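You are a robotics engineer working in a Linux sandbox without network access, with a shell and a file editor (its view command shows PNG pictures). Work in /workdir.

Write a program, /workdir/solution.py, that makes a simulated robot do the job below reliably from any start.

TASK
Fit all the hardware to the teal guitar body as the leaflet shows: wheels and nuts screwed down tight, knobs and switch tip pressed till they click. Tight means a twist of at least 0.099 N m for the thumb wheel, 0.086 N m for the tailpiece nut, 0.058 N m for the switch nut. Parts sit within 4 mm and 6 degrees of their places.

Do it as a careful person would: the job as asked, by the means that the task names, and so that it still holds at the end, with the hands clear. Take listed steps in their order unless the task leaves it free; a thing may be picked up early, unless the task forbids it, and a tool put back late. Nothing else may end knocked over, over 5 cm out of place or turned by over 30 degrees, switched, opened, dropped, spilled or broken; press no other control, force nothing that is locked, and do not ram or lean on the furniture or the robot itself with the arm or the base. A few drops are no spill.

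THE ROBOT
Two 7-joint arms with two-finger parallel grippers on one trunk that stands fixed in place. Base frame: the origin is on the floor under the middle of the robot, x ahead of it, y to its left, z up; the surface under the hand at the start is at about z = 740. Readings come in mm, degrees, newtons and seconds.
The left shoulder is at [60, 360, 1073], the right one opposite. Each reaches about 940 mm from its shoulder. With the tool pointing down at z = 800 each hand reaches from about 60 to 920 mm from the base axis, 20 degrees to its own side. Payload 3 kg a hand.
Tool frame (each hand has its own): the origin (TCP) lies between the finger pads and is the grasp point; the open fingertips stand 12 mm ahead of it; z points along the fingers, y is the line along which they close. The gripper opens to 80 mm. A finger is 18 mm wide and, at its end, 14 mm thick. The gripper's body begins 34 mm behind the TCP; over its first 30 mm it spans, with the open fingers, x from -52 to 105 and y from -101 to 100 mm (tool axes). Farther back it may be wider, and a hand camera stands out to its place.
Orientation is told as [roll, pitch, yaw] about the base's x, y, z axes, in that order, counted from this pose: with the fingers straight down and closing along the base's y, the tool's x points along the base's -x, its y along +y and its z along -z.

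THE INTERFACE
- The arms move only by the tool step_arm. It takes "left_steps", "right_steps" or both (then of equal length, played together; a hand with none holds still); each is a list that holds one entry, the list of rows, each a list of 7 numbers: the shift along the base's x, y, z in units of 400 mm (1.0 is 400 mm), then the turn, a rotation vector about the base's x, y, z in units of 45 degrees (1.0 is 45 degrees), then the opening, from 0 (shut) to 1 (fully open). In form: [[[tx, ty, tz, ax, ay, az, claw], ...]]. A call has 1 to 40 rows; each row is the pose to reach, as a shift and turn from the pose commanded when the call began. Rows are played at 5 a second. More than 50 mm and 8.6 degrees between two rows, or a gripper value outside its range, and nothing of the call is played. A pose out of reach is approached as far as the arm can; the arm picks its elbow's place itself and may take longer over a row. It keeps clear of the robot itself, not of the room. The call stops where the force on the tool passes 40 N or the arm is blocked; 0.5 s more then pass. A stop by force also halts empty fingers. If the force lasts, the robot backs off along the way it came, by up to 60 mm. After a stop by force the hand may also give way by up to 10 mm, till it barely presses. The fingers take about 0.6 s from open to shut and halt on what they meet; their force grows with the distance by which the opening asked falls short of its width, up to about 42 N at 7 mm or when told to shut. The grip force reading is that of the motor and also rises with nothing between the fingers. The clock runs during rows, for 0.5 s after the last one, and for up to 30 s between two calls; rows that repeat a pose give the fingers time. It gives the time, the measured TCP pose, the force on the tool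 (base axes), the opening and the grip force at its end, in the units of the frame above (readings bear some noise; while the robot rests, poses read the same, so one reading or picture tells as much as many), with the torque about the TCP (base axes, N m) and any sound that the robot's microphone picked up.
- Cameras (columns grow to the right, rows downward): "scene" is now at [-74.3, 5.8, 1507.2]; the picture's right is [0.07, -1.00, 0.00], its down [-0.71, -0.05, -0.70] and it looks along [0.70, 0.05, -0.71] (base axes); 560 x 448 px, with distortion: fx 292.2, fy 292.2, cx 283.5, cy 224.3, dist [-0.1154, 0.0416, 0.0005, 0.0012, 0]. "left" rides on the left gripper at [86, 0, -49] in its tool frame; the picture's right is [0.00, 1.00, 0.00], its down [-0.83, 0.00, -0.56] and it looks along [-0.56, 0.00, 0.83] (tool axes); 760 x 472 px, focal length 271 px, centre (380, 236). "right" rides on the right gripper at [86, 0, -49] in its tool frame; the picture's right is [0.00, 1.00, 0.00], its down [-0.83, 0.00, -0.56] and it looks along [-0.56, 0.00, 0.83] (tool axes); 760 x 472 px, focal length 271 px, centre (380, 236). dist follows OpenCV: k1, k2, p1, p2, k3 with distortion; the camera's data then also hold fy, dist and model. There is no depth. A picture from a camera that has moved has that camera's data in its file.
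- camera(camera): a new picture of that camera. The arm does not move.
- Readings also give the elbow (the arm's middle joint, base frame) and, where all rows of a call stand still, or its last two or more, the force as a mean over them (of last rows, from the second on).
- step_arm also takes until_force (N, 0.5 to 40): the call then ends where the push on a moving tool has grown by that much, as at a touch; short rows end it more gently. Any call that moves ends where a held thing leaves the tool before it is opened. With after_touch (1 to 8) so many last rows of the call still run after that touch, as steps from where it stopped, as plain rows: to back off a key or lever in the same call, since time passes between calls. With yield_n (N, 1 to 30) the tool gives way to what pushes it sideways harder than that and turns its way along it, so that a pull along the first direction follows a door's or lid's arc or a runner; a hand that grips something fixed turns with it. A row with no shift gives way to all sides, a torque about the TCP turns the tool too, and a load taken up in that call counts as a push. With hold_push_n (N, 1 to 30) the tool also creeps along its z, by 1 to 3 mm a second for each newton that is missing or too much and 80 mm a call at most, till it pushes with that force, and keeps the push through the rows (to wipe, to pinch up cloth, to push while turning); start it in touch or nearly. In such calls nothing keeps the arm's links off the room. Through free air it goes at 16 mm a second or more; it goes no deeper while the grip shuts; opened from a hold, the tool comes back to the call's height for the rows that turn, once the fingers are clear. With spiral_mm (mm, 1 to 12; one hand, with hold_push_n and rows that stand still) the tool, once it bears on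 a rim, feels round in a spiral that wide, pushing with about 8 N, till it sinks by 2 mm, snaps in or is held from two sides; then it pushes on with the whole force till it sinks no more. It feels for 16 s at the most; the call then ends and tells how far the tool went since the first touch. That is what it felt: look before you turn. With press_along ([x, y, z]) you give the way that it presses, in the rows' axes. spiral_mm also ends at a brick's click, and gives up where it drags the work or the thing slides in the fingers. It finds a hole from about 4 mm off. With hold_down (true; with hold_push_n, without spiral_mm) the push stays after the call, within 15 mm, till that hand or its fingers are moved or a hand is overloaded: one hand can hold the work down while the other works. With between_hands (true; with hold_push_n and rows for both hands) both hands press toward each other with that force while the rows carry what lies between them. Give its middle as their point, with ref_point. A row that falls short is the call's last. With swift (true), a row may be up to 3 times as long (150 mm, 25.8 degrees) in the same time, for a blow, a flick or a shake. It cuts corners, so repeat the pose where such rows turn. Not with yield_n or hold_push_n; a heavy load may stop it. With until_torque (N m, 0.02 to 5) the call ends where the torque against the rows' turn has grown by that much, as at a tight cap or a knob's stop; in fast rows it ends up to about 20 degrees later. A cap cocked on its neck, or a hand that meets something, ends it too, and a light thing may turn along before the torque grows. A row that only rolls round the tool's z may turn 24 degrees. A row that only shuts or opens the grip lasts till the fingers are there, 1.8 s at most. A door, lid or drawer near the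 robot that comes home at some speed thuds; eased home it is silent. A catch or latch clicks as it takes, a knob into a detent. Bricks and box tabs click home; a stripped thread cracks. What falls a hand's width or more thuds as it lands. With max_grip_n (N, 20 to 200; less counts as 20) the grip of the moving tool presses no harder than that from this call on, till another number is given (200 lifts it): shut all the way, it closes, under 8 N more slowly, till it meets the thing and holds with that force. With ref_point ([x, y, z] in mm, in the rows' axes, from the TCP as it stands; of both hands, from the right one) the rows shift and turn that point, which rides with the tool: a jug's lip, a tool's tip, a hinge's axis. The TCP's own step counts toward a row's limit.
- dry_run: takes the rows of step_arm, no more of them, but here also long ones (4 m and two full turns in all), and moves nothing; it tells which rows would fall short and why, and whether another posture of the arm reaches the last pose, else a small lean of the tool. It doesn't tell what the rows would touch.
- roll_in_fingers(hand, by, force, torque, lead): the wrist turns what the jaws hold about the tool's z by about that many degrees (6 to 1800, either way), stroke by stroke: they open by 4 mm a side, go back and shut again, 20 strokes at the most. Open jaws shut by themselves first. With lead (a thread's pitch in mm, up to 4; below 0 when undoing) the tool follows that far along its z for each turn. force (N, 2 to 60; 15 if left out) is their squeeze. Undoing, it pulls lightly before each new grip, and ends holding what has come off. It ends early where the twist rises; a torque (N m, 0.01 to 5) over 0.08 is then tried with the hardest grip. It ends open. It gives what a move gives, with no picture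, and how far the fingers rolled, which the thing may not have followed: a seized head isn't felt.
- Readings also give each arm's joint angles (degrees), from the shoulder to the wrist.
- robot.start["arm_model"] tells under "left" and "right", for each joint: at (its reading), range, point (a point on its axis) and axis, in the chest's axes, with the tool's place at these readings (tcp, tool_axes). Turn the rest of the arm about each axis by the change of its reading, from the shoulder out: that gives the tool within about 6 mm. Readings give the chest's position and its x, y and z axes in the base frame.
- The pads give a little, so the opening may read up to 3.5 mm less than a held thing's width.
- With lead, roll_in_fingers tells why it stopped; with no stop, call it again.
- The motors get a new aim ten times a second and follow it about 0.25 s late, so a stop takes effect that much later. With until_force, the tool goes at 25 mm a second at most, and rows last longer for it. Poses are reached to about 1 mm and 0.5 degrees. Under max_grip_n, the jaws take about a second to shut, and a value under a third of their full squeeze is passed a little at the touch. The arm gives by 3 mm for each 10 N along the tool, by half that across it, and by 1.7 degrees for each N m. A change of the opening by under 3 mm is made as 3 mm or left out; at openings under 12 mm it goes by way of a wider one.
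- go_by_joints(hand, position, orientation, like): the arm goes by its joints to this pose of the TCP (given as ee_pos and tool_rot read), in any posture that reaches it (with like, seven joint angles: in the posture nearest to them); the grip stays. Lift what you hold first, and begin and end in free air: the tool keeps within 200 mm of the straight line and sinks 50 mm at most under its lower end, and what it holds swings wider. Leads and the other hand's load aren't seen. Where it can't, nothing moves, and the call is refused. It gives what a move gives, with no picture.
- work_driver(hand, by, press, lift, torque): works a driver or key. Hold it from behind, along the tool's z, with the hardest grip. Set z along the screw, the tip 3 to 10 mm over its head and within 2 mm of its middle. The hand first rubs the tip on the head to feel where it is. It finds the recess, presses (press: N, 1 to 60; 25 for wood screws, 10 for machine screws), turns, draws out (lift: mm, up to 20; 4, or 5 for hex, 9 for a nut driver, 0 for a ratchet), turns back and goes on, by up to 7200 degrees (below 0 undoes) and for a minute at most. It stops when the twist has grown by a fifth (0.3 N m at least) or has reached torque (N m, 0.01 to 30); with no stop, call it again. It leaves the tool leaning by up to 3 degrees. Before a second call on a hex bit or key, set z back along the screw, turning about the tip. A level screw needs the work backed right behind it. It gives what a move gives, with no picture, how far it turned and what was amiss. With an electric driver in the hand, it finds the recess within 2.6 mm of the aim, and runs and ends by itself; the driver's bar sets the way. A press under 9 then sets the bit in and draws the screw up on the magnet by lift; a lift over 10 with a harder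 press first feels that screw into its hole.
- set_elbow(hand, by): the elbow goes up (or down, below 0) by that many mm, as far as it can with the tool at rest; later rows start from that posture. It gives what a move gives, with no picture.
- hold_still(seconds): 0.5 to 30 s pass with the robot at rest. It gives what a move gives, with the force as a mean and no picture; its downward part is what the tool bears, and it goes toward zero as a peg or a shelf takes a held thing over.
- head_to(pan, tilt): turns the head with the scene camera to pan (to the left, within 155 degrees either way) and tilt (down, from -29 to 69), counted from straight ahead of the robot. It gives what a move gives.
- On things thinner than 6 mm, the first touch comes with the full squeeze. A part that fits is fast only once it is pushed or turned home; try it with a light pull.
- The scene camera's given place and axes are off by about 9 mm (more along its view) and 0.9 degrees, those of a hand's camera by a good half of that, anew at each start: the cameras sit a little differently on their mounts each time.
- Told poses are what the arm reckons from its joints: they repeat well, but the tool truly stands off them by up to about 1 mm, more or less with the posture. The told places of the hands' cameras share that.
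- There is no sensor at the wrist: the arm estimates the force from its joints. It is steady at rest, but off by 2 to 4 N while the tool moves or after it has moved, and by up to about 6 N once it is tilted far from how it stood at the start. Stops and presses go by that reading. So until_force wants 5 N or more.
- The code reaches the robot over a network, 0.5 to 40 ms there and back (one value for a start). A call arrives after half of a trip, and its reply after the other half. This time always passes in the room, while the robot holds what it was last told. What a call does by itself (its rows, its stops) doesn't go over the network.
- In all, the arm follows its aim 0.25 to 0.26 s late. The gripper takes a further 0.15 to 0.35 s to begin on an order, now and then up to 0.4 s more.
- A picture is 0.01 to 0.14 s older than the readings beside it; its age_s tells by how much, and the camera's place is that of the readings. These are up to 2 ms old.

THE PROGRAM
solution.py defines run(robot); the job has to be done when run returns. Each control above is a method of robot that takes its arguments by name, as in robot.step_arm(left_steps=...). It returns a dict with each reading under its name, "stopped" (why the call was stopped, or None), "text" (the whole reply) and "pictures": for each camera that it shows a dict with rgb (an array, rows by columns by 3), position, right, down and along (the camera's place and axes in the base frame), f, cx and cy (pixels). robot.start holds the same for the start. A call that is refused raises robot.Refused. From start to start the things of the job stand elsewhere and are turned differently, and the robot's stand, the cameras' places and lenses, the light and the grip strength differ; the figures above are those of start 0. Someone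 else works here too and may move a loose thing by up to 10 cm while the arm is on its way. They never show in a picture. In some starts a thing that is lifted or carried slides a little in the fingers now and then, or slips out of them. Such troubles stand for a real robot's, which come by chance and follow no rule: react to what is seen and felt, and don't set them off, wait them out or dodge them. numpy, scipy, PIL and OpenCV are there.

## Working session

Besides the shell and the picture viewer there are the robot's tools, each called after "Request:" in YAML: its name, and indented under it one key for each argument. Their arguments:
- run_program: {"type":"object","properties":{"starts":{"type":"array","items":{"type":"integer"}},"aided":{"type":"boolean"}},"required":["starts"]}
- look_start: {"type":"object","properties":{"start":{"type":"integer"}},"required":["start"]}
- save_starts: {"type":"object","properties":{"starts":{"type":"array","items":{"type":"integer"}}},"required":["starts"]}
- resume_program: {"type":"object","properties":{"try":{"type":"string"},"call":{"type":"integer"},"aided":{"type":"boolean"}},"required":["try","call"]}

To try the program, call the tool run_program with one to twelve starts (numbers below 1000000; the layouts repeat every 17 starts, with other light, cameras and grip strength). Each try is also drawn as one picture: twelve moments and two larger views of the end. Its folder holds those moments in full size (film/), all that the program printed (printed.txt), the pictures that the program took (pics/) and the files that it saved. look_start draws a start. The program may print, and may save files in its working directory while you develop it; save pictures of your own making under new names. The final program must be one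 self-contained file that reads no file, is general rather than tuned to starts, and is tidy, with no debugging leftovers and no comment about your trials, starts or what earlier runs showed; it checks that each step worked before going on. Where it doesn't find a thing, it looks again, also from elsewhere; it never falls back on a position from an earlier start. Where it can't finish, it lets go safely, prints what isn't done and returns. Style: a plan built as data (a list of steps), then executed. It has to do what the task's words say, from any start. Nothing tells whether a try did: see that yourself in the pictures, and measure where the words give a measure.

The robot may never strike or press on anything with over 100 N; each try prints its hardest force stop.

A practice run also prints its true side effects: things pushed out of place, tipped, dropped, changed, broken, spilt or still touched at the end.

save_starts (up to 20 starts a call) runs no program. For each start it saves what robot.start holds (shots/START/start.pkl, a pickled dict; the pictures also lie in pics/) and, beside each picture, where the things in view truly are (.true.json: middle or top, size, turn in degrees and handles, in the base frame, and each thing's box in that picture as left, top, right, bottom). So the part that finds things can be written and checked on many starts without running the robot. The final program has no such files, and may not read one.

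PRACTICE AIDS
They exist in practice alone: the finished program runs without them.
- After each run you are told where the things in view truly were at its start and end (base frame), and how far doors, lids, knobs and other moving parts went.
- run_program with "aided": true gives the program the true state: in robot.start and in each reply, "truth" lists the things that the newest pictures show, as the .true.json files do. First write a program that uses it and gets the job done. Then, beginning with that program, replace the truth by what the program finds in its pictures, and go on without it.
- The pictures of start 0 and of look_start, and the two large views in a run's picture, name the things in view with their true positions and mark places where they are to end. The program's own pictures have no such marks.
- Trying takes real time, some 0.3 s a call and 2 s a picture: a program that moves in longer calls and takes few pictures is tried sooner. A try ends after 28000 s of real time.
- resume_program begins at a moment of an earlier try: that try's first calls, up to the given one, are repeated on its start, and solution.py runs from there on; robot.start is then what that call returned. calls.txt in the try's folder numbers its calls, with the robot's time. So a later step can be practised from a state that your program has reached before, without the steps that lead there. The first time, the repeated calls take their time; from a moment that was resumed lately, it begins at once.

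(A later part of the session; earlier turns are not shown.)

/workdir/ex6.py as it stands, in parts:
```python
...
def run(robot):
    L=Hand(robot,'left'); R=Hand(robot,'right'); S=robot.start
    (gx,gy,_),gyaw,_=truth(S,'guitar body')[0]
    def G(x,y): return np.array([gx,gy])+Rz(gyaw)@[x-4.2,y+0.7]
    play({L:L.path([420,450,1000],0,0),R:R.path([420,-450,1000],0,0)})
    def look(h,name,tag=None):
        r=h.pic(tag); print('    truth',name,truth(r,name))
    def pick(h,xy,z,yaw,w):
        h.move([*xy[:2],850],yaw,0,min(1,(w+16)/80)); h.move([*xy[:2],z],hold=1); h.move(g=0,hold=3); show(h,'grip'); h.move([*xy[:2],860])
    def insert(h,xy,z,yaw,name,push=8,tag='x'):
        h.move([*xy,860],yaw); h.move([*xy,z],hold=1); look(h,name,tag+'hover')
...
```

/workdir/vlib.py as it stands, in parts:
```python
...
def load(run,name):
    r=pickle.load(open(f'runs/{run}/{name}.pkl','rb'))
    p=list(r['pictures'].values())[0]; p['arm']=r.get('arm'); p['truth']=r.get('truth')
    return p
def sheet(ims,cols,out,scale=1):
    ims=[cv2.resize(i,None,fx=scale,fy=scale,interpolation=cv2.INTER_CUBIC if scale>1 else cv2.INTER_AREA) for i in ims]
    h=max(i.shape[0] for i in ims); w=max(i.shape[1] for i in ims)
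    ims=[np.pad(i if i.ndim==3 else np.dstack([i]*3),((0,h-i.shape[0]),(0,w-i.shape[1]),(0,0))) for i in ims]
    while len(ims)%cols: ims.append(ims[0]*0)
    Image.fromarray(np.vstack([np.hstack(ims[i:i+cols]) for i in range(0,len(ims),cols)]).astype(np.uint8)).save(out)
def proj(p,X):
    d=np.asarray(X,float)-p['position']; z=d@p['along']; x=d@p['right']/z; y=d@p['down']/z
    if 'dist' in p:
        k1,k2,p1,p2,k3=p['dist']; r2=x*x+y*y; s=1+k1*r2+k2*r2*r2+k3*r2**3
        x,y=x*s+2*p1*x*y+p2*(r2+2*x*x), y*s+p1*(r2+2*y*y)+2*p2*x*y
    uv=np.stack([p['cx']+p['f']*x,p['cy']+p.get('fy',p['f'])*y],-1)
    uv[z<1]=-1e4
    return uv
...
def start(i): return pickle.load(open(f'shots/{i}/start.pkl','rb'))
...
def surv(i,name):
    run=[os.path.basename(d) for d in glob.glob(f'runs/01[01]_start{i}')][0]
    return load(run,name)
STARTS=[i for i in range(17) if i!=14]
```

View /workdir/v/a.png

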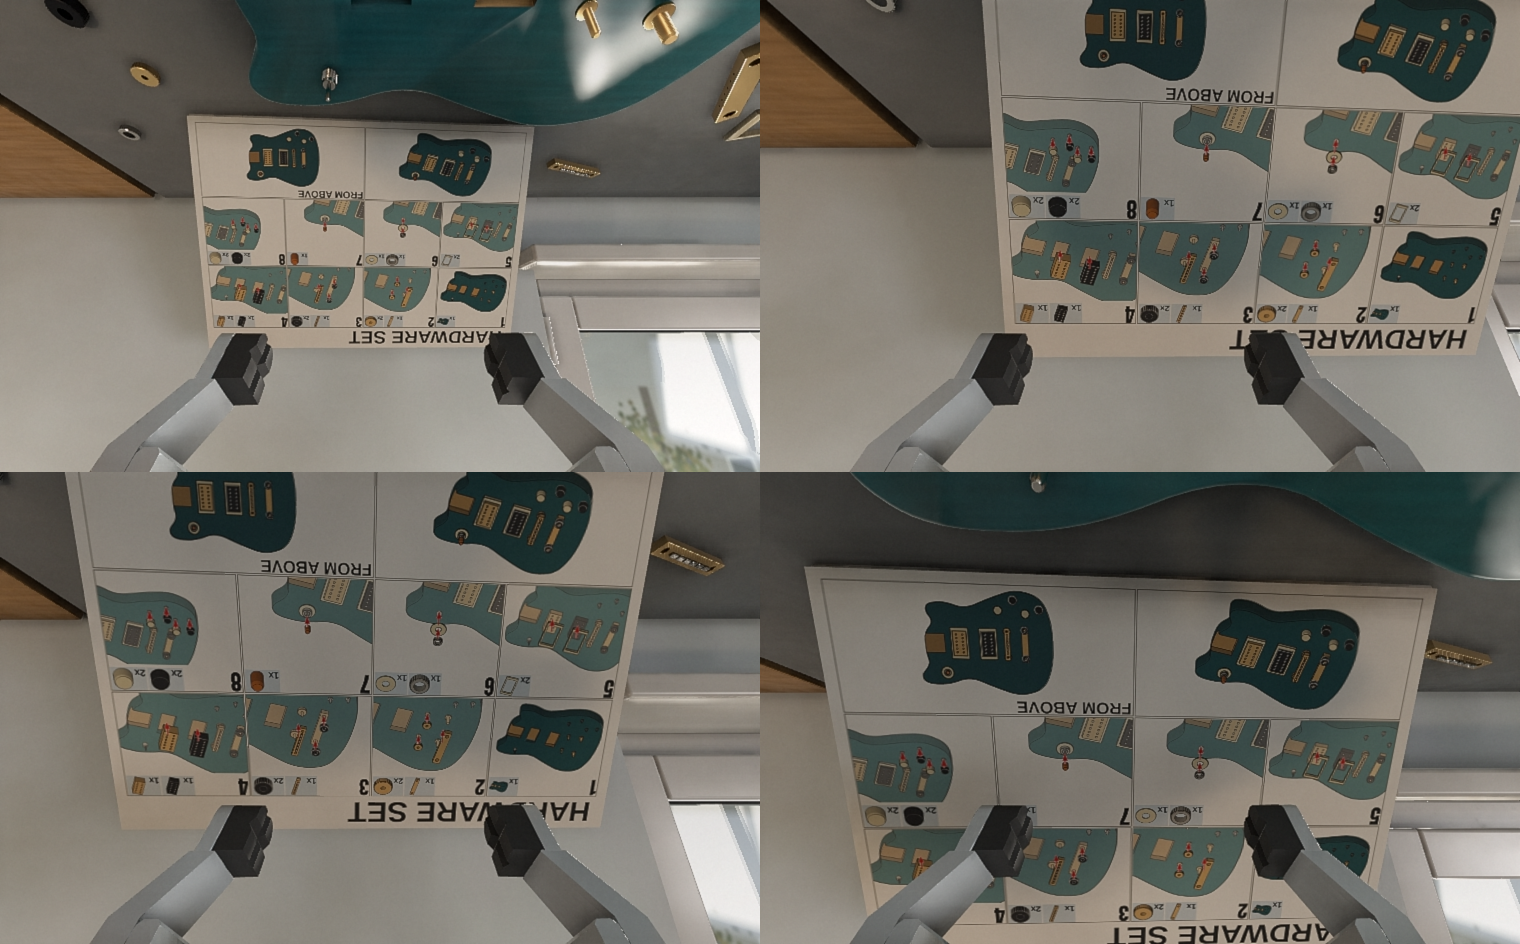

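View /workdir/v/b.png

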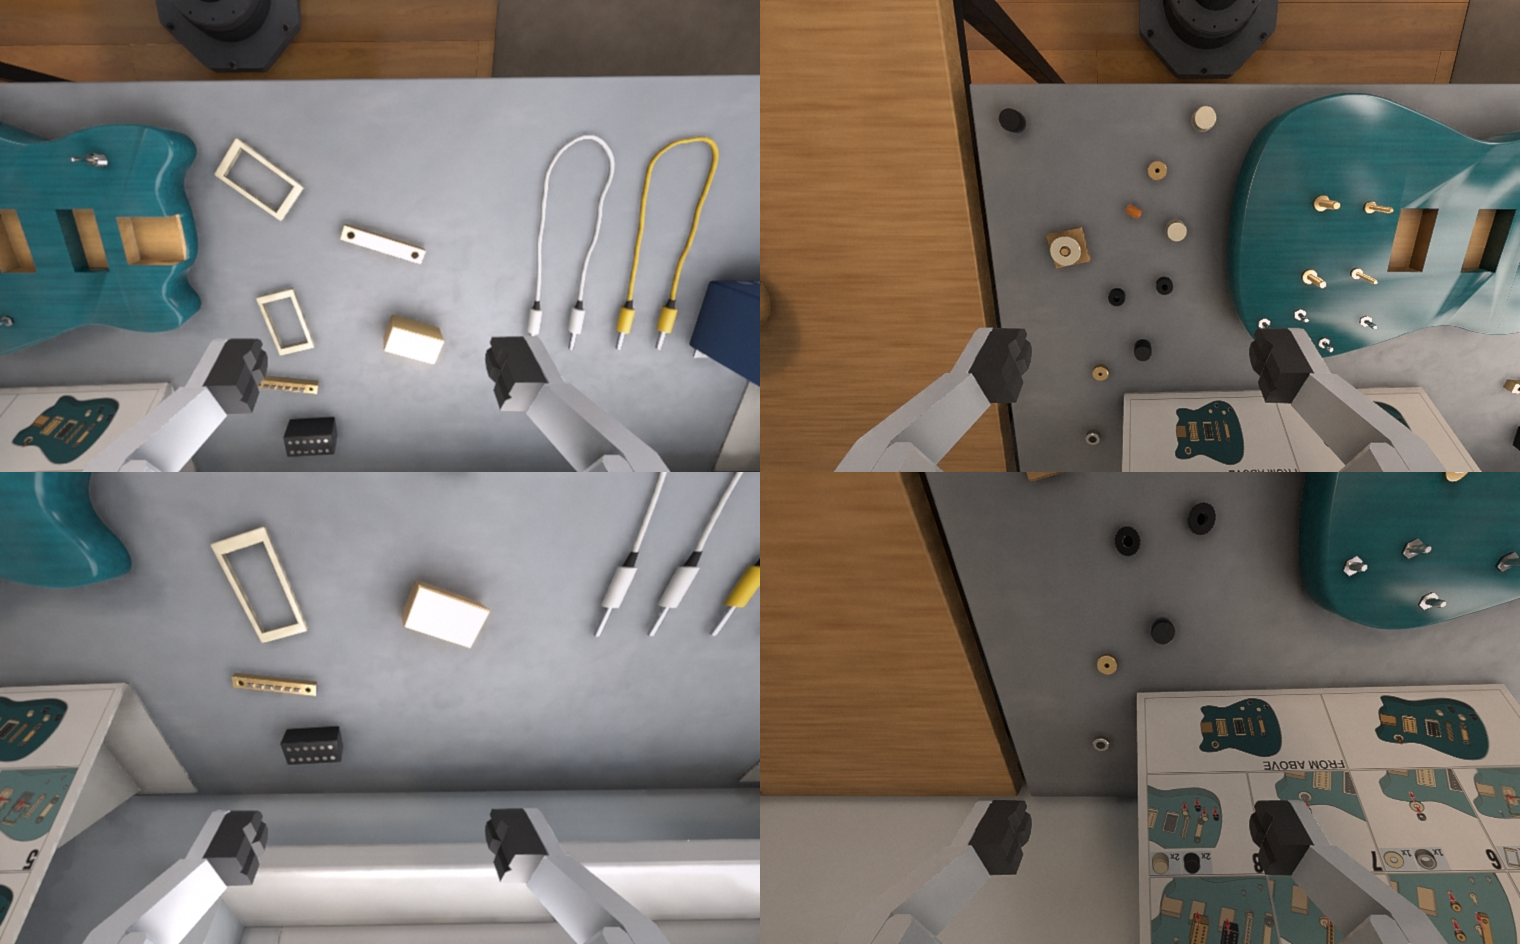

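View /workdir/v/c.png

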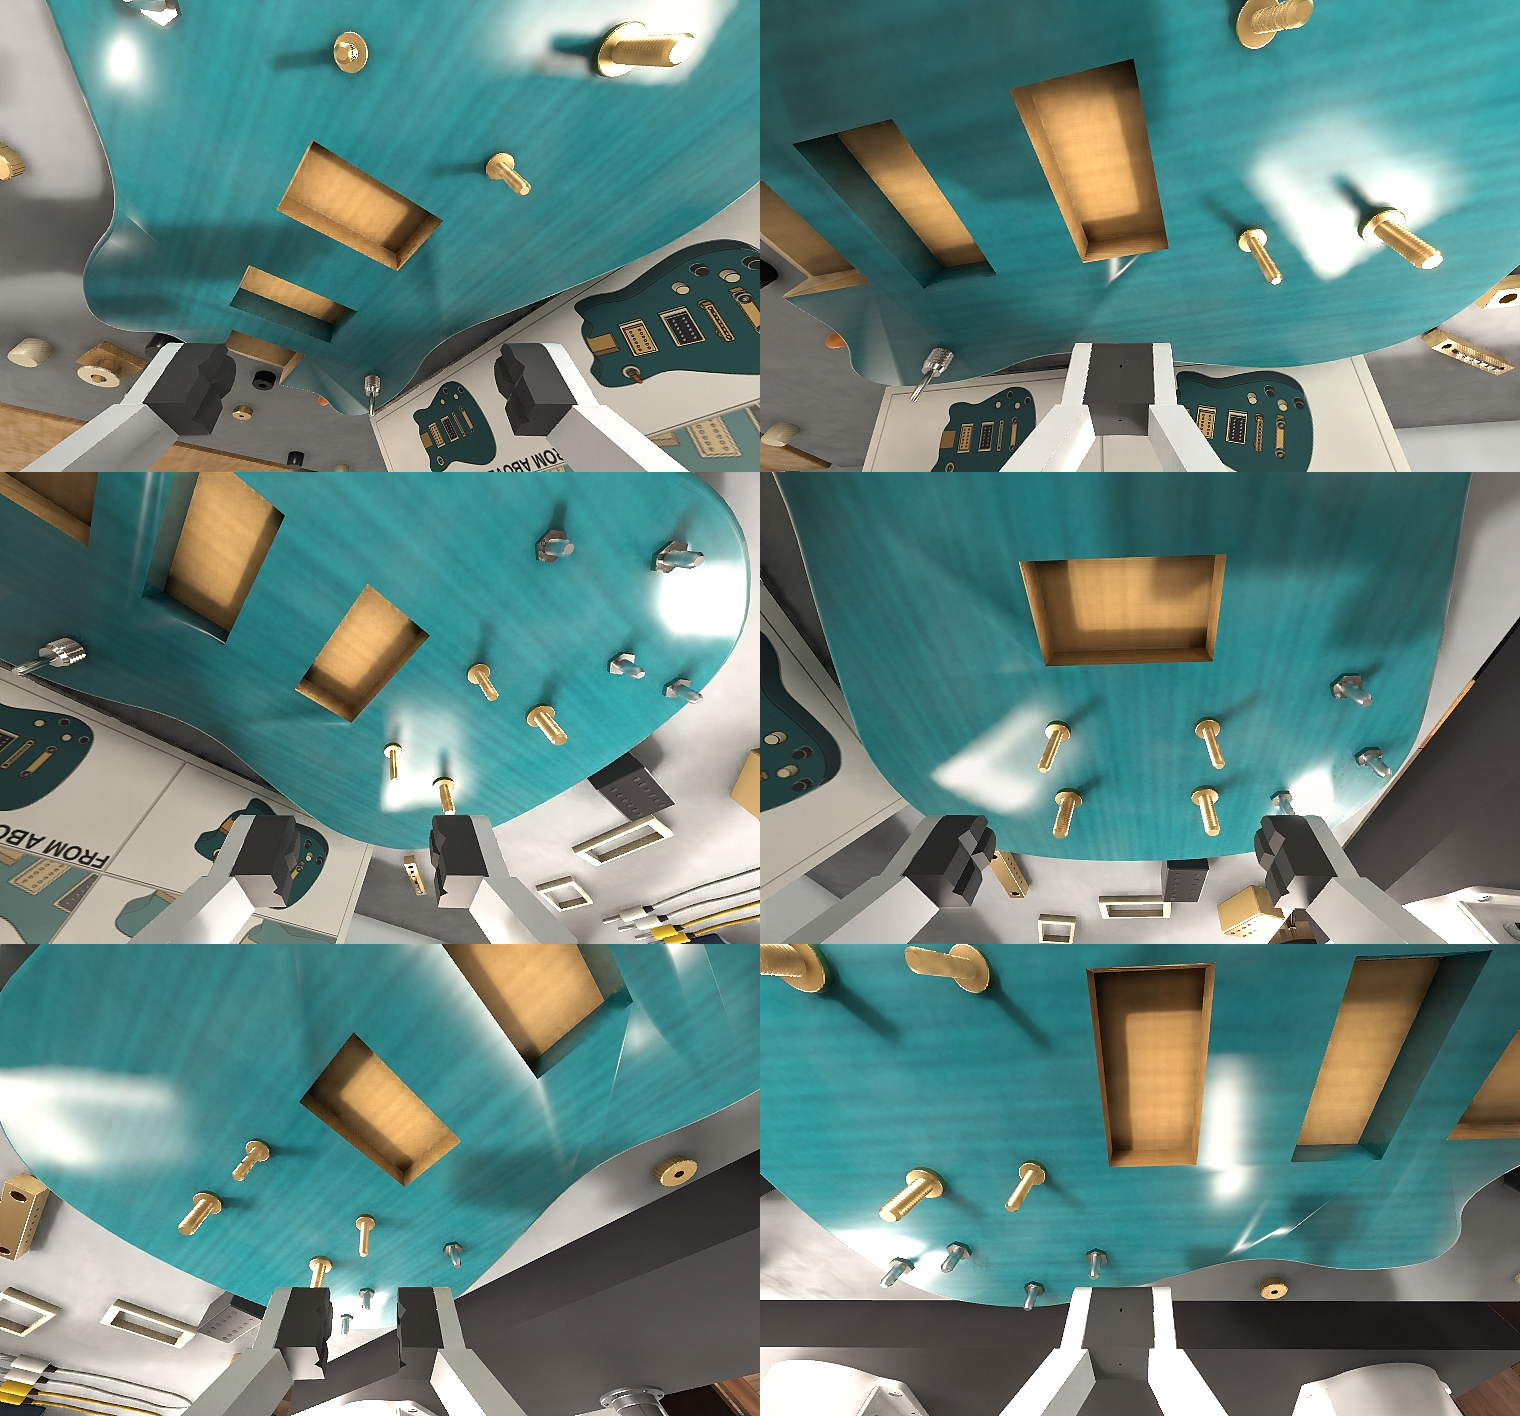

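```bash
cd /workdir; python -c "
from vlib import *
ims=[]
for k in range(3):
    p=load('012_start8',f'H{k}'); r=pickle.load(open(f'runs/012_start8/HR{k}.pkl','rb'))
    print(r['right_ee_pos'],r['right_tool_rot'],r['right_finger_gap'],p['position'],p['along'].round(2))
    ims.append(p['rgb'])
sheet(ims,2,'v/a.png')
sheet([load('012_start4',n)['rgb'][150:,200:560] for n in ('thover','tin','tout','xhover','xin','tight')]+[load('012_start7',n)['rgb'][150:,200:560] for n in ('phover','pin','rhover','rin','bhover','bout')],4,'v/b.png')
sheet([load('012_start15',n)['rgb'][150:,200:560] for n in ('shover','sin','sout','nhover','nin','tight')]+[load('012_start10',n)['rgb'][150:,200:560] for n in ('k0hover','k0out')],4,'v/c.png')
"; python - <<'E'
import pickle,numpy as np
s=pickle.load(open('/workdir/shots/0/start.pkl','rb'))
print(s.keys()); 
for j in s['arm_model']['right'].items(): print(j)
E
```

```text
[399.9, -60.3, 880.3] [-0.2, 0.1, -0.2] 23.8 [399.7 170.  899.6] [-0.   -1.   -0.01]
[399.7, -60.0, 880.1] [0.0, 0.2, 90.3] 23.8 [399.7 170.  899.6] [-0.   -1.   -0.01]
[400.1, -60.2, 880.0] [0.0, 0.2, -179.8] 23.8 [399.7 170.  899.6] [-0.   -1.   -0.01]
dict_keys(['stopped', 'text', 't', 'left_ee_pos', 'left_tool_rot', 'left_ft_force', 'left_ft_torque', 'left_finger_gap', 'left_finger_force', 'left_joint angles', 'left_elbow', 'right_ee_pos', 'right_tool_rot', 'right_ft_force', 'right_ft_torque', 'right_finger_gap', 'right_finger_force', 'right_joint angles', 'right_elbow', 'chest position', 'chest axes', 'head pan, tilt', 'pictures', 'arm_model'])
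('at', [5.41, -15.54, 4.25, 139.81, 1.41, 55.61, 8.71])
('range', [[-164.0, 164.0], [-99.0, 99.0], [-164.0, 164.0], [6.0, 174.0], [-164.0, 164.0], [-33.0, 179.0], [-209.0, 119.0]])
('point', [[60.0, -360.0, 0.0], [60.0, -360.0, 0.0], [-24.3, -368.0, 304.5], [54.1, -354.4, 326.5], [413.2, -297.2, 178.2], [413.2, -297.2, 178.2], [500.4, -283.8, 71.3]])
('axis', [[0.0, 0.0, 1.0], [-0.0944, 0.9955, 0.0], [-0.2667, -0.0253, 0.9635], [-0.1652, 0.9861, -0.0198], [0.8165, 0.1254, -0.5636], [-0.1515, 0.9885, 0.0005], [0.0013, 0.0007, -1.0]])
('slides', [False, False, False, False, False, False, False])
('tcp', [500.5, -283.8, -28.7])
('tool_axes', [[-1.0, -0.0001, -0.0013], [-0.0001, 1.0, 0.0007], [0.0013, 0.0007, -1.0]])
```

View /workdir/v/a.png

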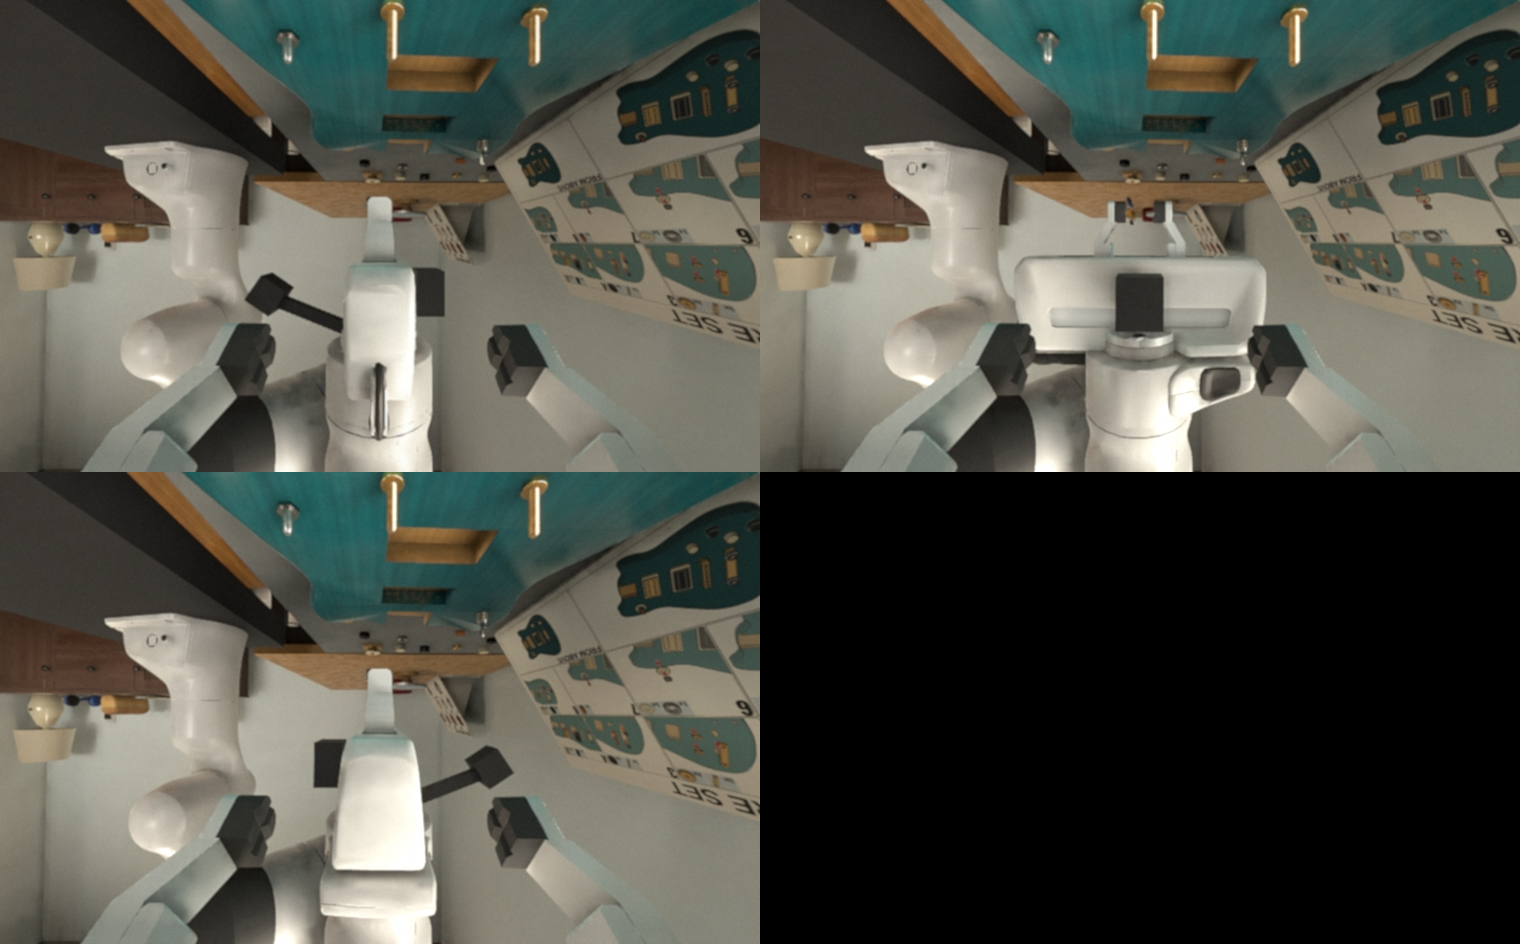

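View /workdir/v/b.png

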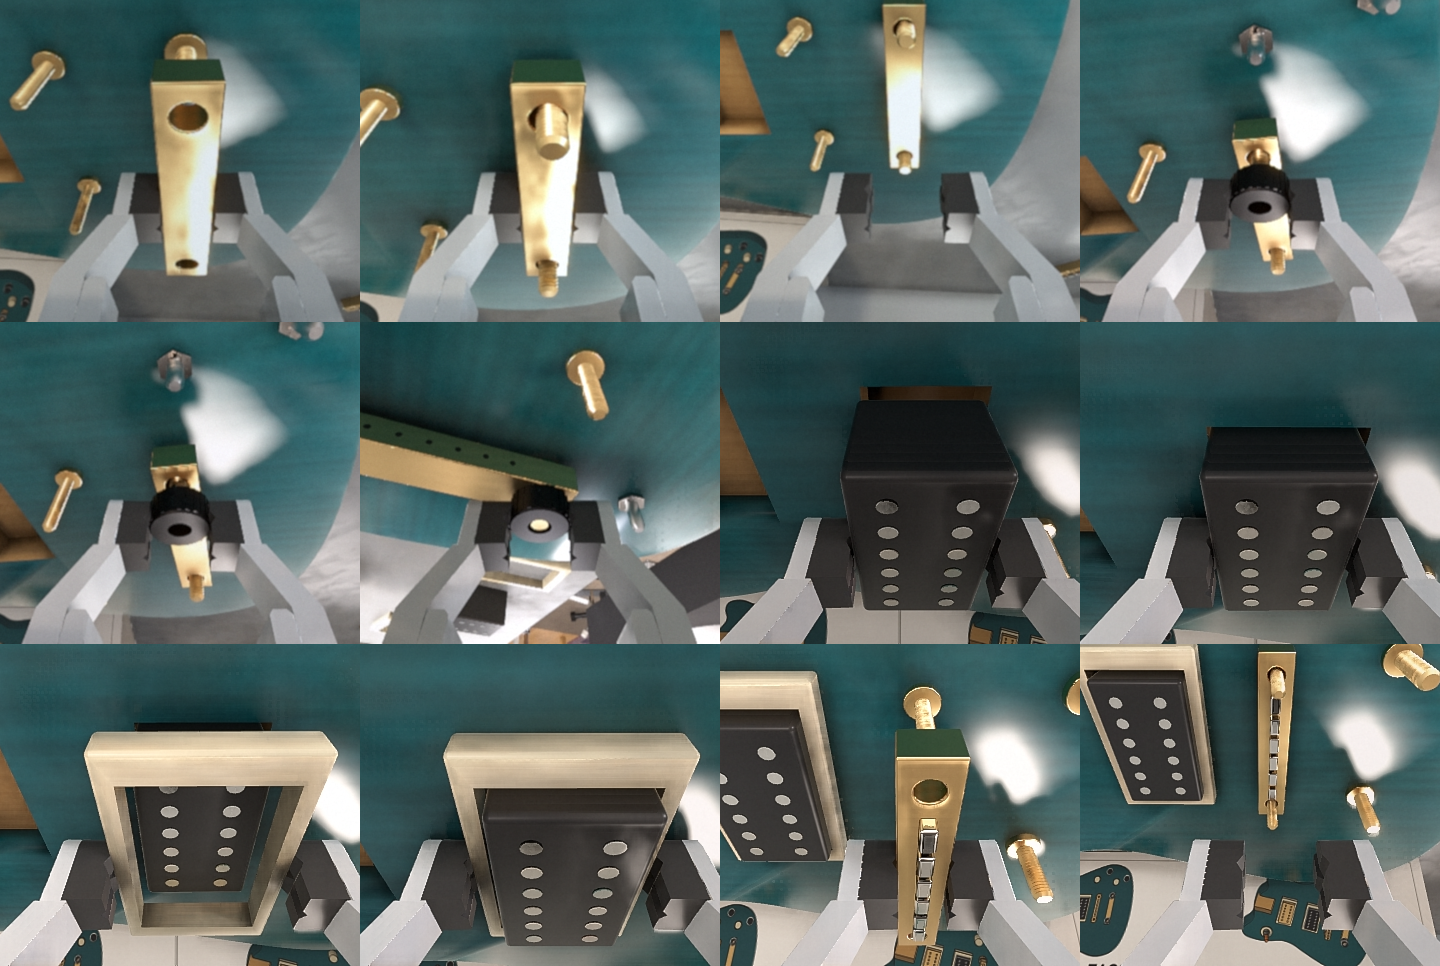

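View /workdir/v/c.png

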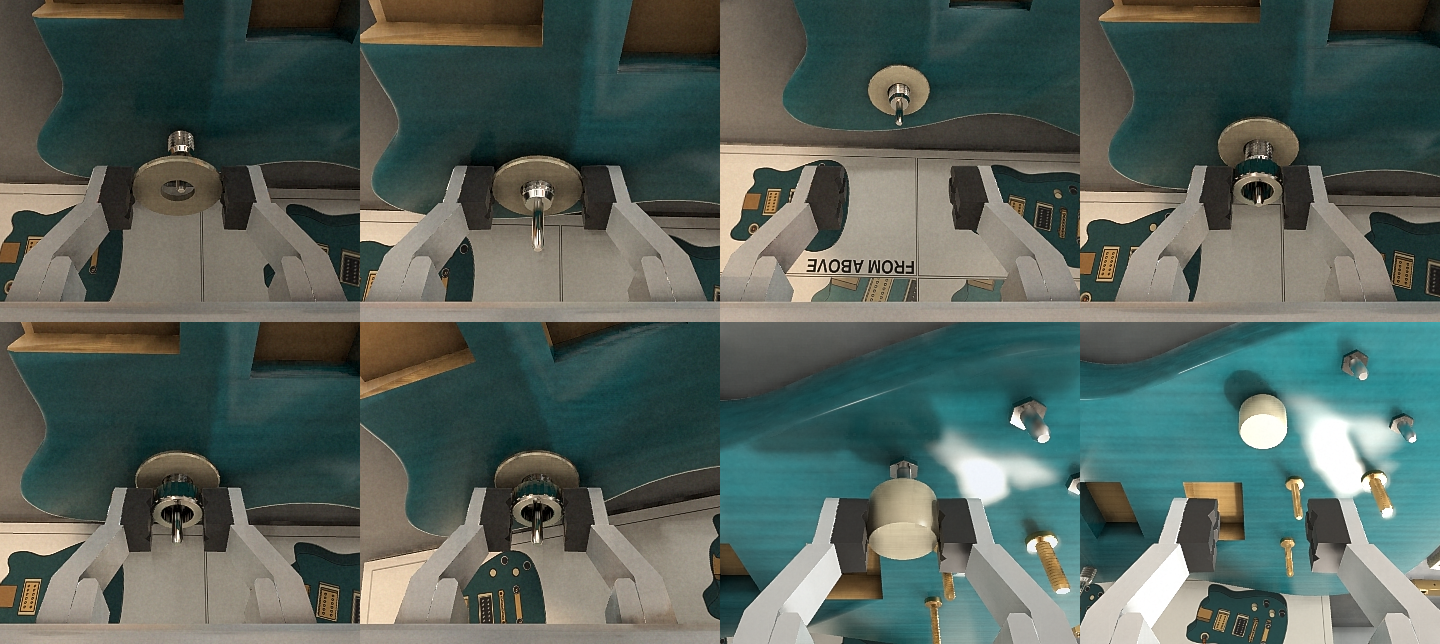

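```bash
cd /workdir; cat > t1.py <<'E'
from vlib import *
import glob
ims=[]
for nm in ('tailpiece','guitar bridge'):
    got={}
    for f in glob.glob('runs/0*/*.pkl'):
        if '/HR' in f or '/S.pkl' in f: continue
        try: p=load(f.split('/')[1],f.split('/')[2][:-4])
        except Exception as e: continue
        st=int(f.split('/')[1].split('start')[1])
        for t in p['truth'] or []:
            if t['name']==nm and t['centre'][2]<750:
                c=np.array(t['centre'],float); uv=proj(p,c[None])[0]; d=p['position']-c
                if not(60<uv[0]<700 and 40<uv[1]<320): continue
                a=np.radians(t['yaw']); s=(d[0]*np.cos(a)+d[1]*np.sin(a))/np.linalg.norm(d)
                got.setdefault((st,s>0),[]).append((abs(s)/np.linalg.norm(d),f,uv,np.linalg.norm(d),p['rgb'],t['yaw']))
    best=sorted([max(v,key=lambda a:a[0])+(k,) for k,v in got.items()],key=lambda a:-a[0])
    for side in (True,False):
        for b in [b for b in best if b[-1][1]==side][:4]:
            print(nm,b[-1],round(b[0]*1000,2),b[1],b[5]); w=int(65*271/b[3])+10
            ims.append(cv2.resize(cv2.getRectSubPix(b[4],(2*w,int(1.4*w)),tuple(b[2])),(360,252),interpolation=cv2.INTER_CUBIC))
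sheet(ims,4,'v/a.png')
sheet([load('004_start2',f'leaf{k}')['rgb'][::-1,::-1][y0:y0+240,x0:x0+320] for k,x0,y0 in ((5,60,90),(5,380,90),(3,130,60),(3,380,60))],2,'v/b.png',2.3)
E
python t1.py
```

```text
tailpiece (2, np.True_) 5.48 runs/005_start2/b17.pkl 129.0
tailpiece (11, np.True_) 1.82 runs/011_start11/C0R.pkl -124.0
tailpiece (4, np.True_) 1.62 runs/011_start4/BL.pkl 107.0
tailpiece (7, np.True_) 1.53 runs/011_start7/BL.pkl 158.0
tailpiece (3, np.False_) 1.79 runs/011_start3/C0L.pkl 52.0
tailpiece (1, np.False_) 1.75 runs/010_start1/BL.pkl -7.0
tailpiece (5, np.False_) 1.26 runs/010_start5/C0L.pkl 1.0
tailpiece (9, np.False_) 0.91 runs/011_start9/BL.pkl -4.0
guitar bridge (10, np.True_) 1.79 runs/011_start10/BL.pkl 119.0
guitar bridge (8, np.True_) 1.77 runs/010_start8/C0L.pkl -86.0
guitar bridge (16, np.True_) 1.76 runs/011_start16/BL.pkl 154.0
guitar bridge (5, np.True_) 1.71 runs/010_start5/BL.pkl 144.0
guitar bridge (2, np.False_) 5.36 runs/005_start2/b14.pkl -18.0
guitar bridge (7, np.False_) 2.07 runs/011_start7/C0L.pkl 48.0
guitar bridge (12, np.False_) 1.8 runs/011_start12/BL.pkl -37.0
guitar bridge (3, np.False_) 1.5 runs/011_start3/BL.pkl -68.0
```

View /workdir/v/a.png

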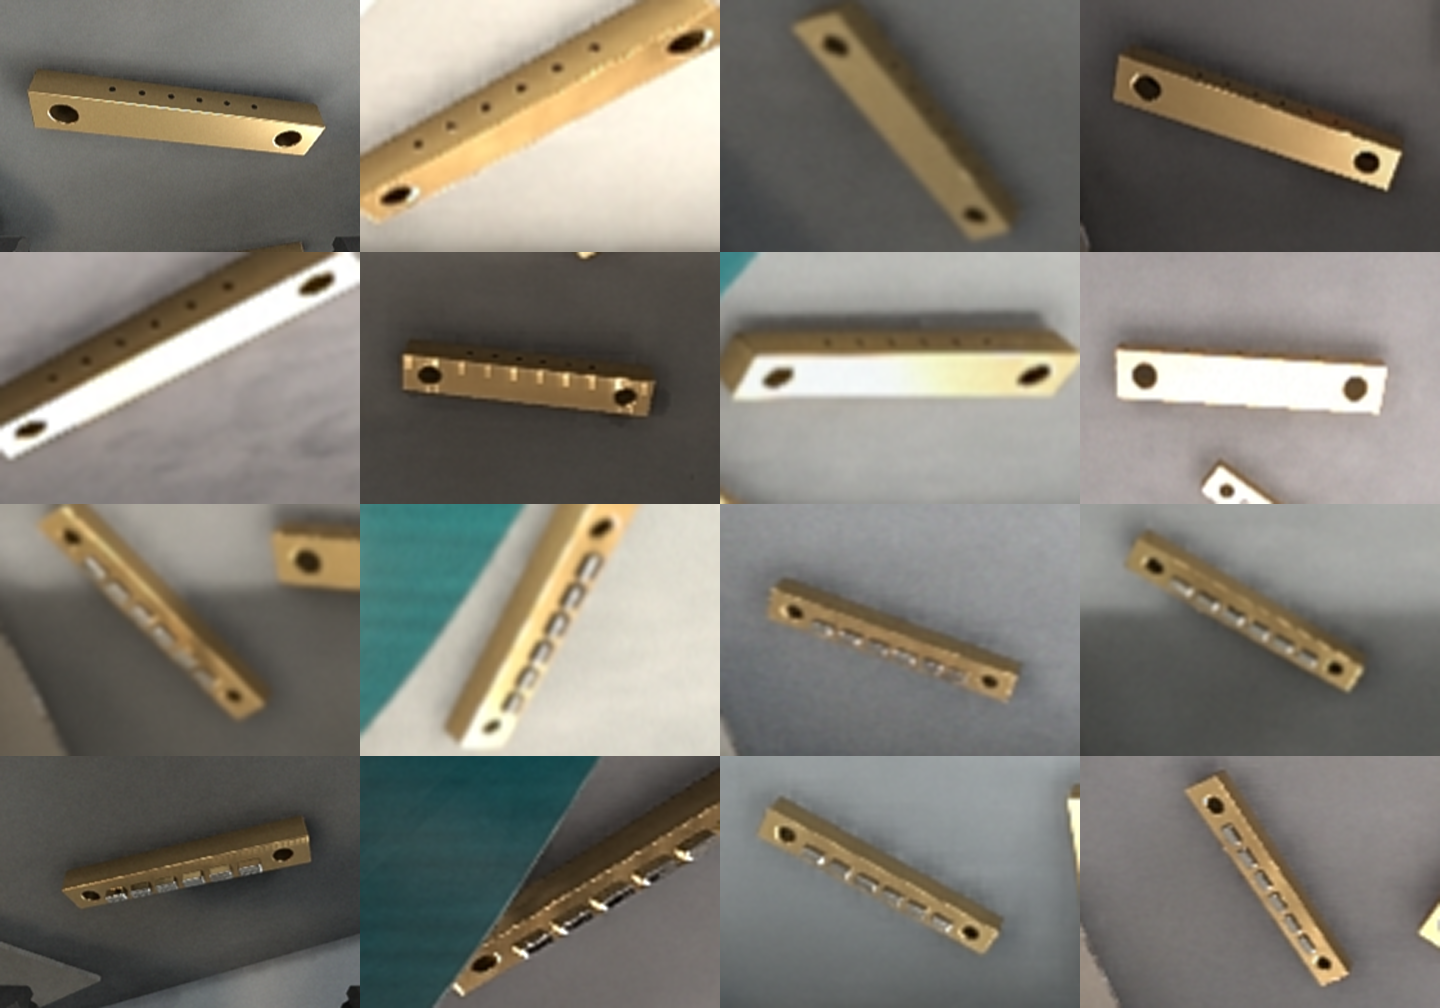

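View /workdir/v/b.png

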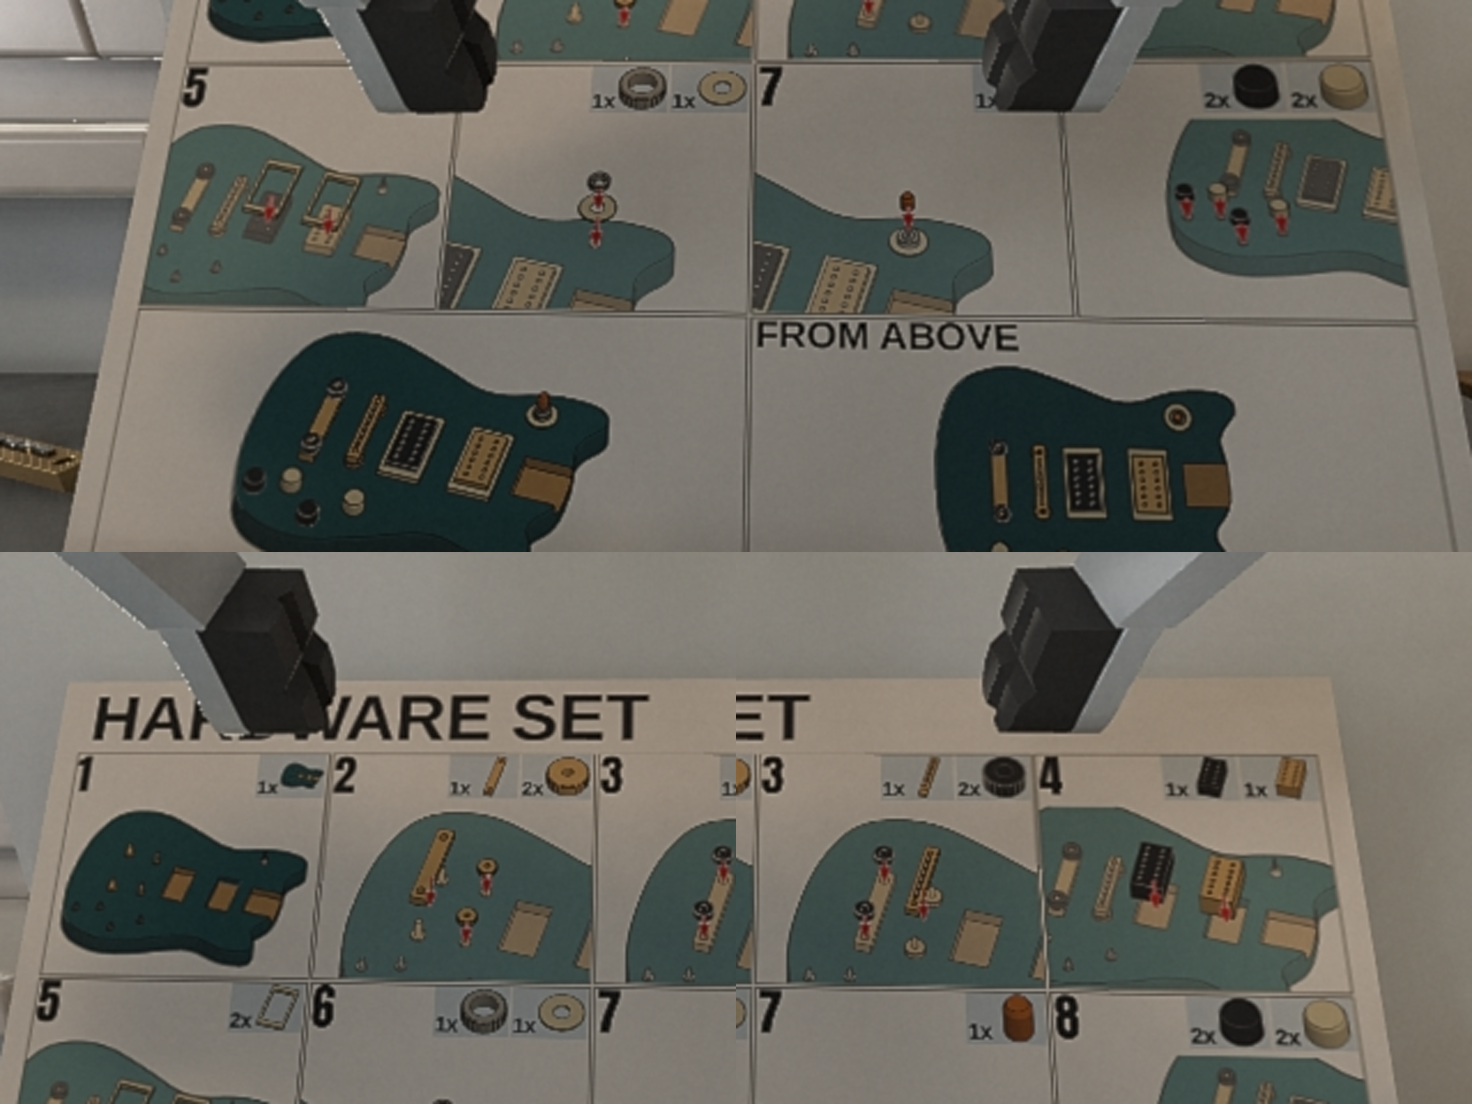

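```bash
cd /workdir; cat > t1.py <<'E'
from vlib import *
ims=[]
for i in STARTS:
    p=surv(i,'BR'); q=surv(i,'S')
    g=[t for t in p['truth']+q['truth'] if t['name']=='guitar body'][0]; gx,gy,_=g['centre']
    # plane of the leaflet
    ys=np.arange(gy+130,gy-330,-1.2); s=np.arange(170,-10,-1.2)
    S,Y=np.meshgrid(s,ys,indexing='ij'); X=np.stack([gx+195+S*np.sin(np.radians(20)),Y,740+S*np.cos(np.radians(20))],-1)
    uv=proj(p,X).astype(np.float32); im=cv2.remap(p['rgb'],uv[...,0],uv[...,1],cv2.INTER_CUBIC)
    im=np.clip(im*(170/np.percentile(im,80)),0,255).astype(np.uint8)
    cv2.putText(im,str(i),(2,14),0,0.5,(255,0,0)); ims.append(im)
sheet(ims,4,'v/a.png')
ims=[]
for i in STARTS:
    q=surv(i,'S'); ims.append(q['rgb'][60:340,90:480])
sheet(ims,4,'v/b.png')
print([t['name'] for t in q['truth']])
E
python t1.py; grep -h -i "dry\|fall" runs/00*/printed.txt | head -8; cat runs/012_start3/printed.txt | head -8
```

```text
['guitar body', 'gold pickup', 'pickup ring', 'black pickup', 'pickup ring', 'guitar bridge', 'tailpiece', 'switch ring', 'thumb wheel', 'tailpiece nut', 'thumb wheel', 'tailpiece nut', 'cream knob', 'cream knob', 'black knob', 'black knob']
grip t 7.3 [ 352.4 -335.6  812.2] [-0.1, 0.3, 0.1] F [ 0.1 -0.1  0.5] T [ 0.04 -0.12 -0.13] gap 0.0 29.0 | 
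    truth thumb wheel [([725.0, -464.0, 744.0], 95.0, 0), ([352.0, -336.0, 744.0], -75.0, 0)]
spiral t 23.4 [458.4  39.2 821.4] [0.0, 0.1, -0.3] F [0.1 1.6 0.1] T [-0.15 -0.03  0.07] gap 0.7 0.1 | the right tool went since the first touch: [-3.5, -0.6, 0.1] / stops so far: 1, the hardest at 40 N / stopped in row 11 (right hand): the force on the tool passed its limit at 40 N (the readings are f
    truth thumb wheel [([725.0, -464.0, 744.0], 95.0, 0), ([352.0, -336.0, 744.0], -75.0, 0)]
stroke [35.9, 26.5, 8.8, 124.0, -7.9, 30.0, -135.7] t 30.0 [458.   39.2 821. ] [0.0, 0.0, -173.7] F [-0.7  0.2  1.4] T [ 0.11 -0.02  0.03] gap 0.0 28.9 | stops so far: 1, the hardest at 40 N / stopped in row 3 (right hand): the torque grew by the amount asked; the commanded pose is now the measured one
    truth thumb wheel [([725.0, -464.0, 744.0], 95.0, 0), ([352.0, -336.0, 744.0], -75.0, 0)]
slow t 31.3 [458.   39.  821.1] [0.0, 0.0, -176.9] F [ 0.3 -2.   0.5] T [0.17 0.17 0.01] gap 0.0 28.0 | stops so far: 1, the hardest at 40 N
slow t 32.6 [458.1  38.9 821. ] [0.0, 0.1, -179.7] F [ 0.6 -0.6  0.7] T [0.01 0.17 0.06] gap 0.0 28.9 | stops so far: 1, the hardest at 40 N
```

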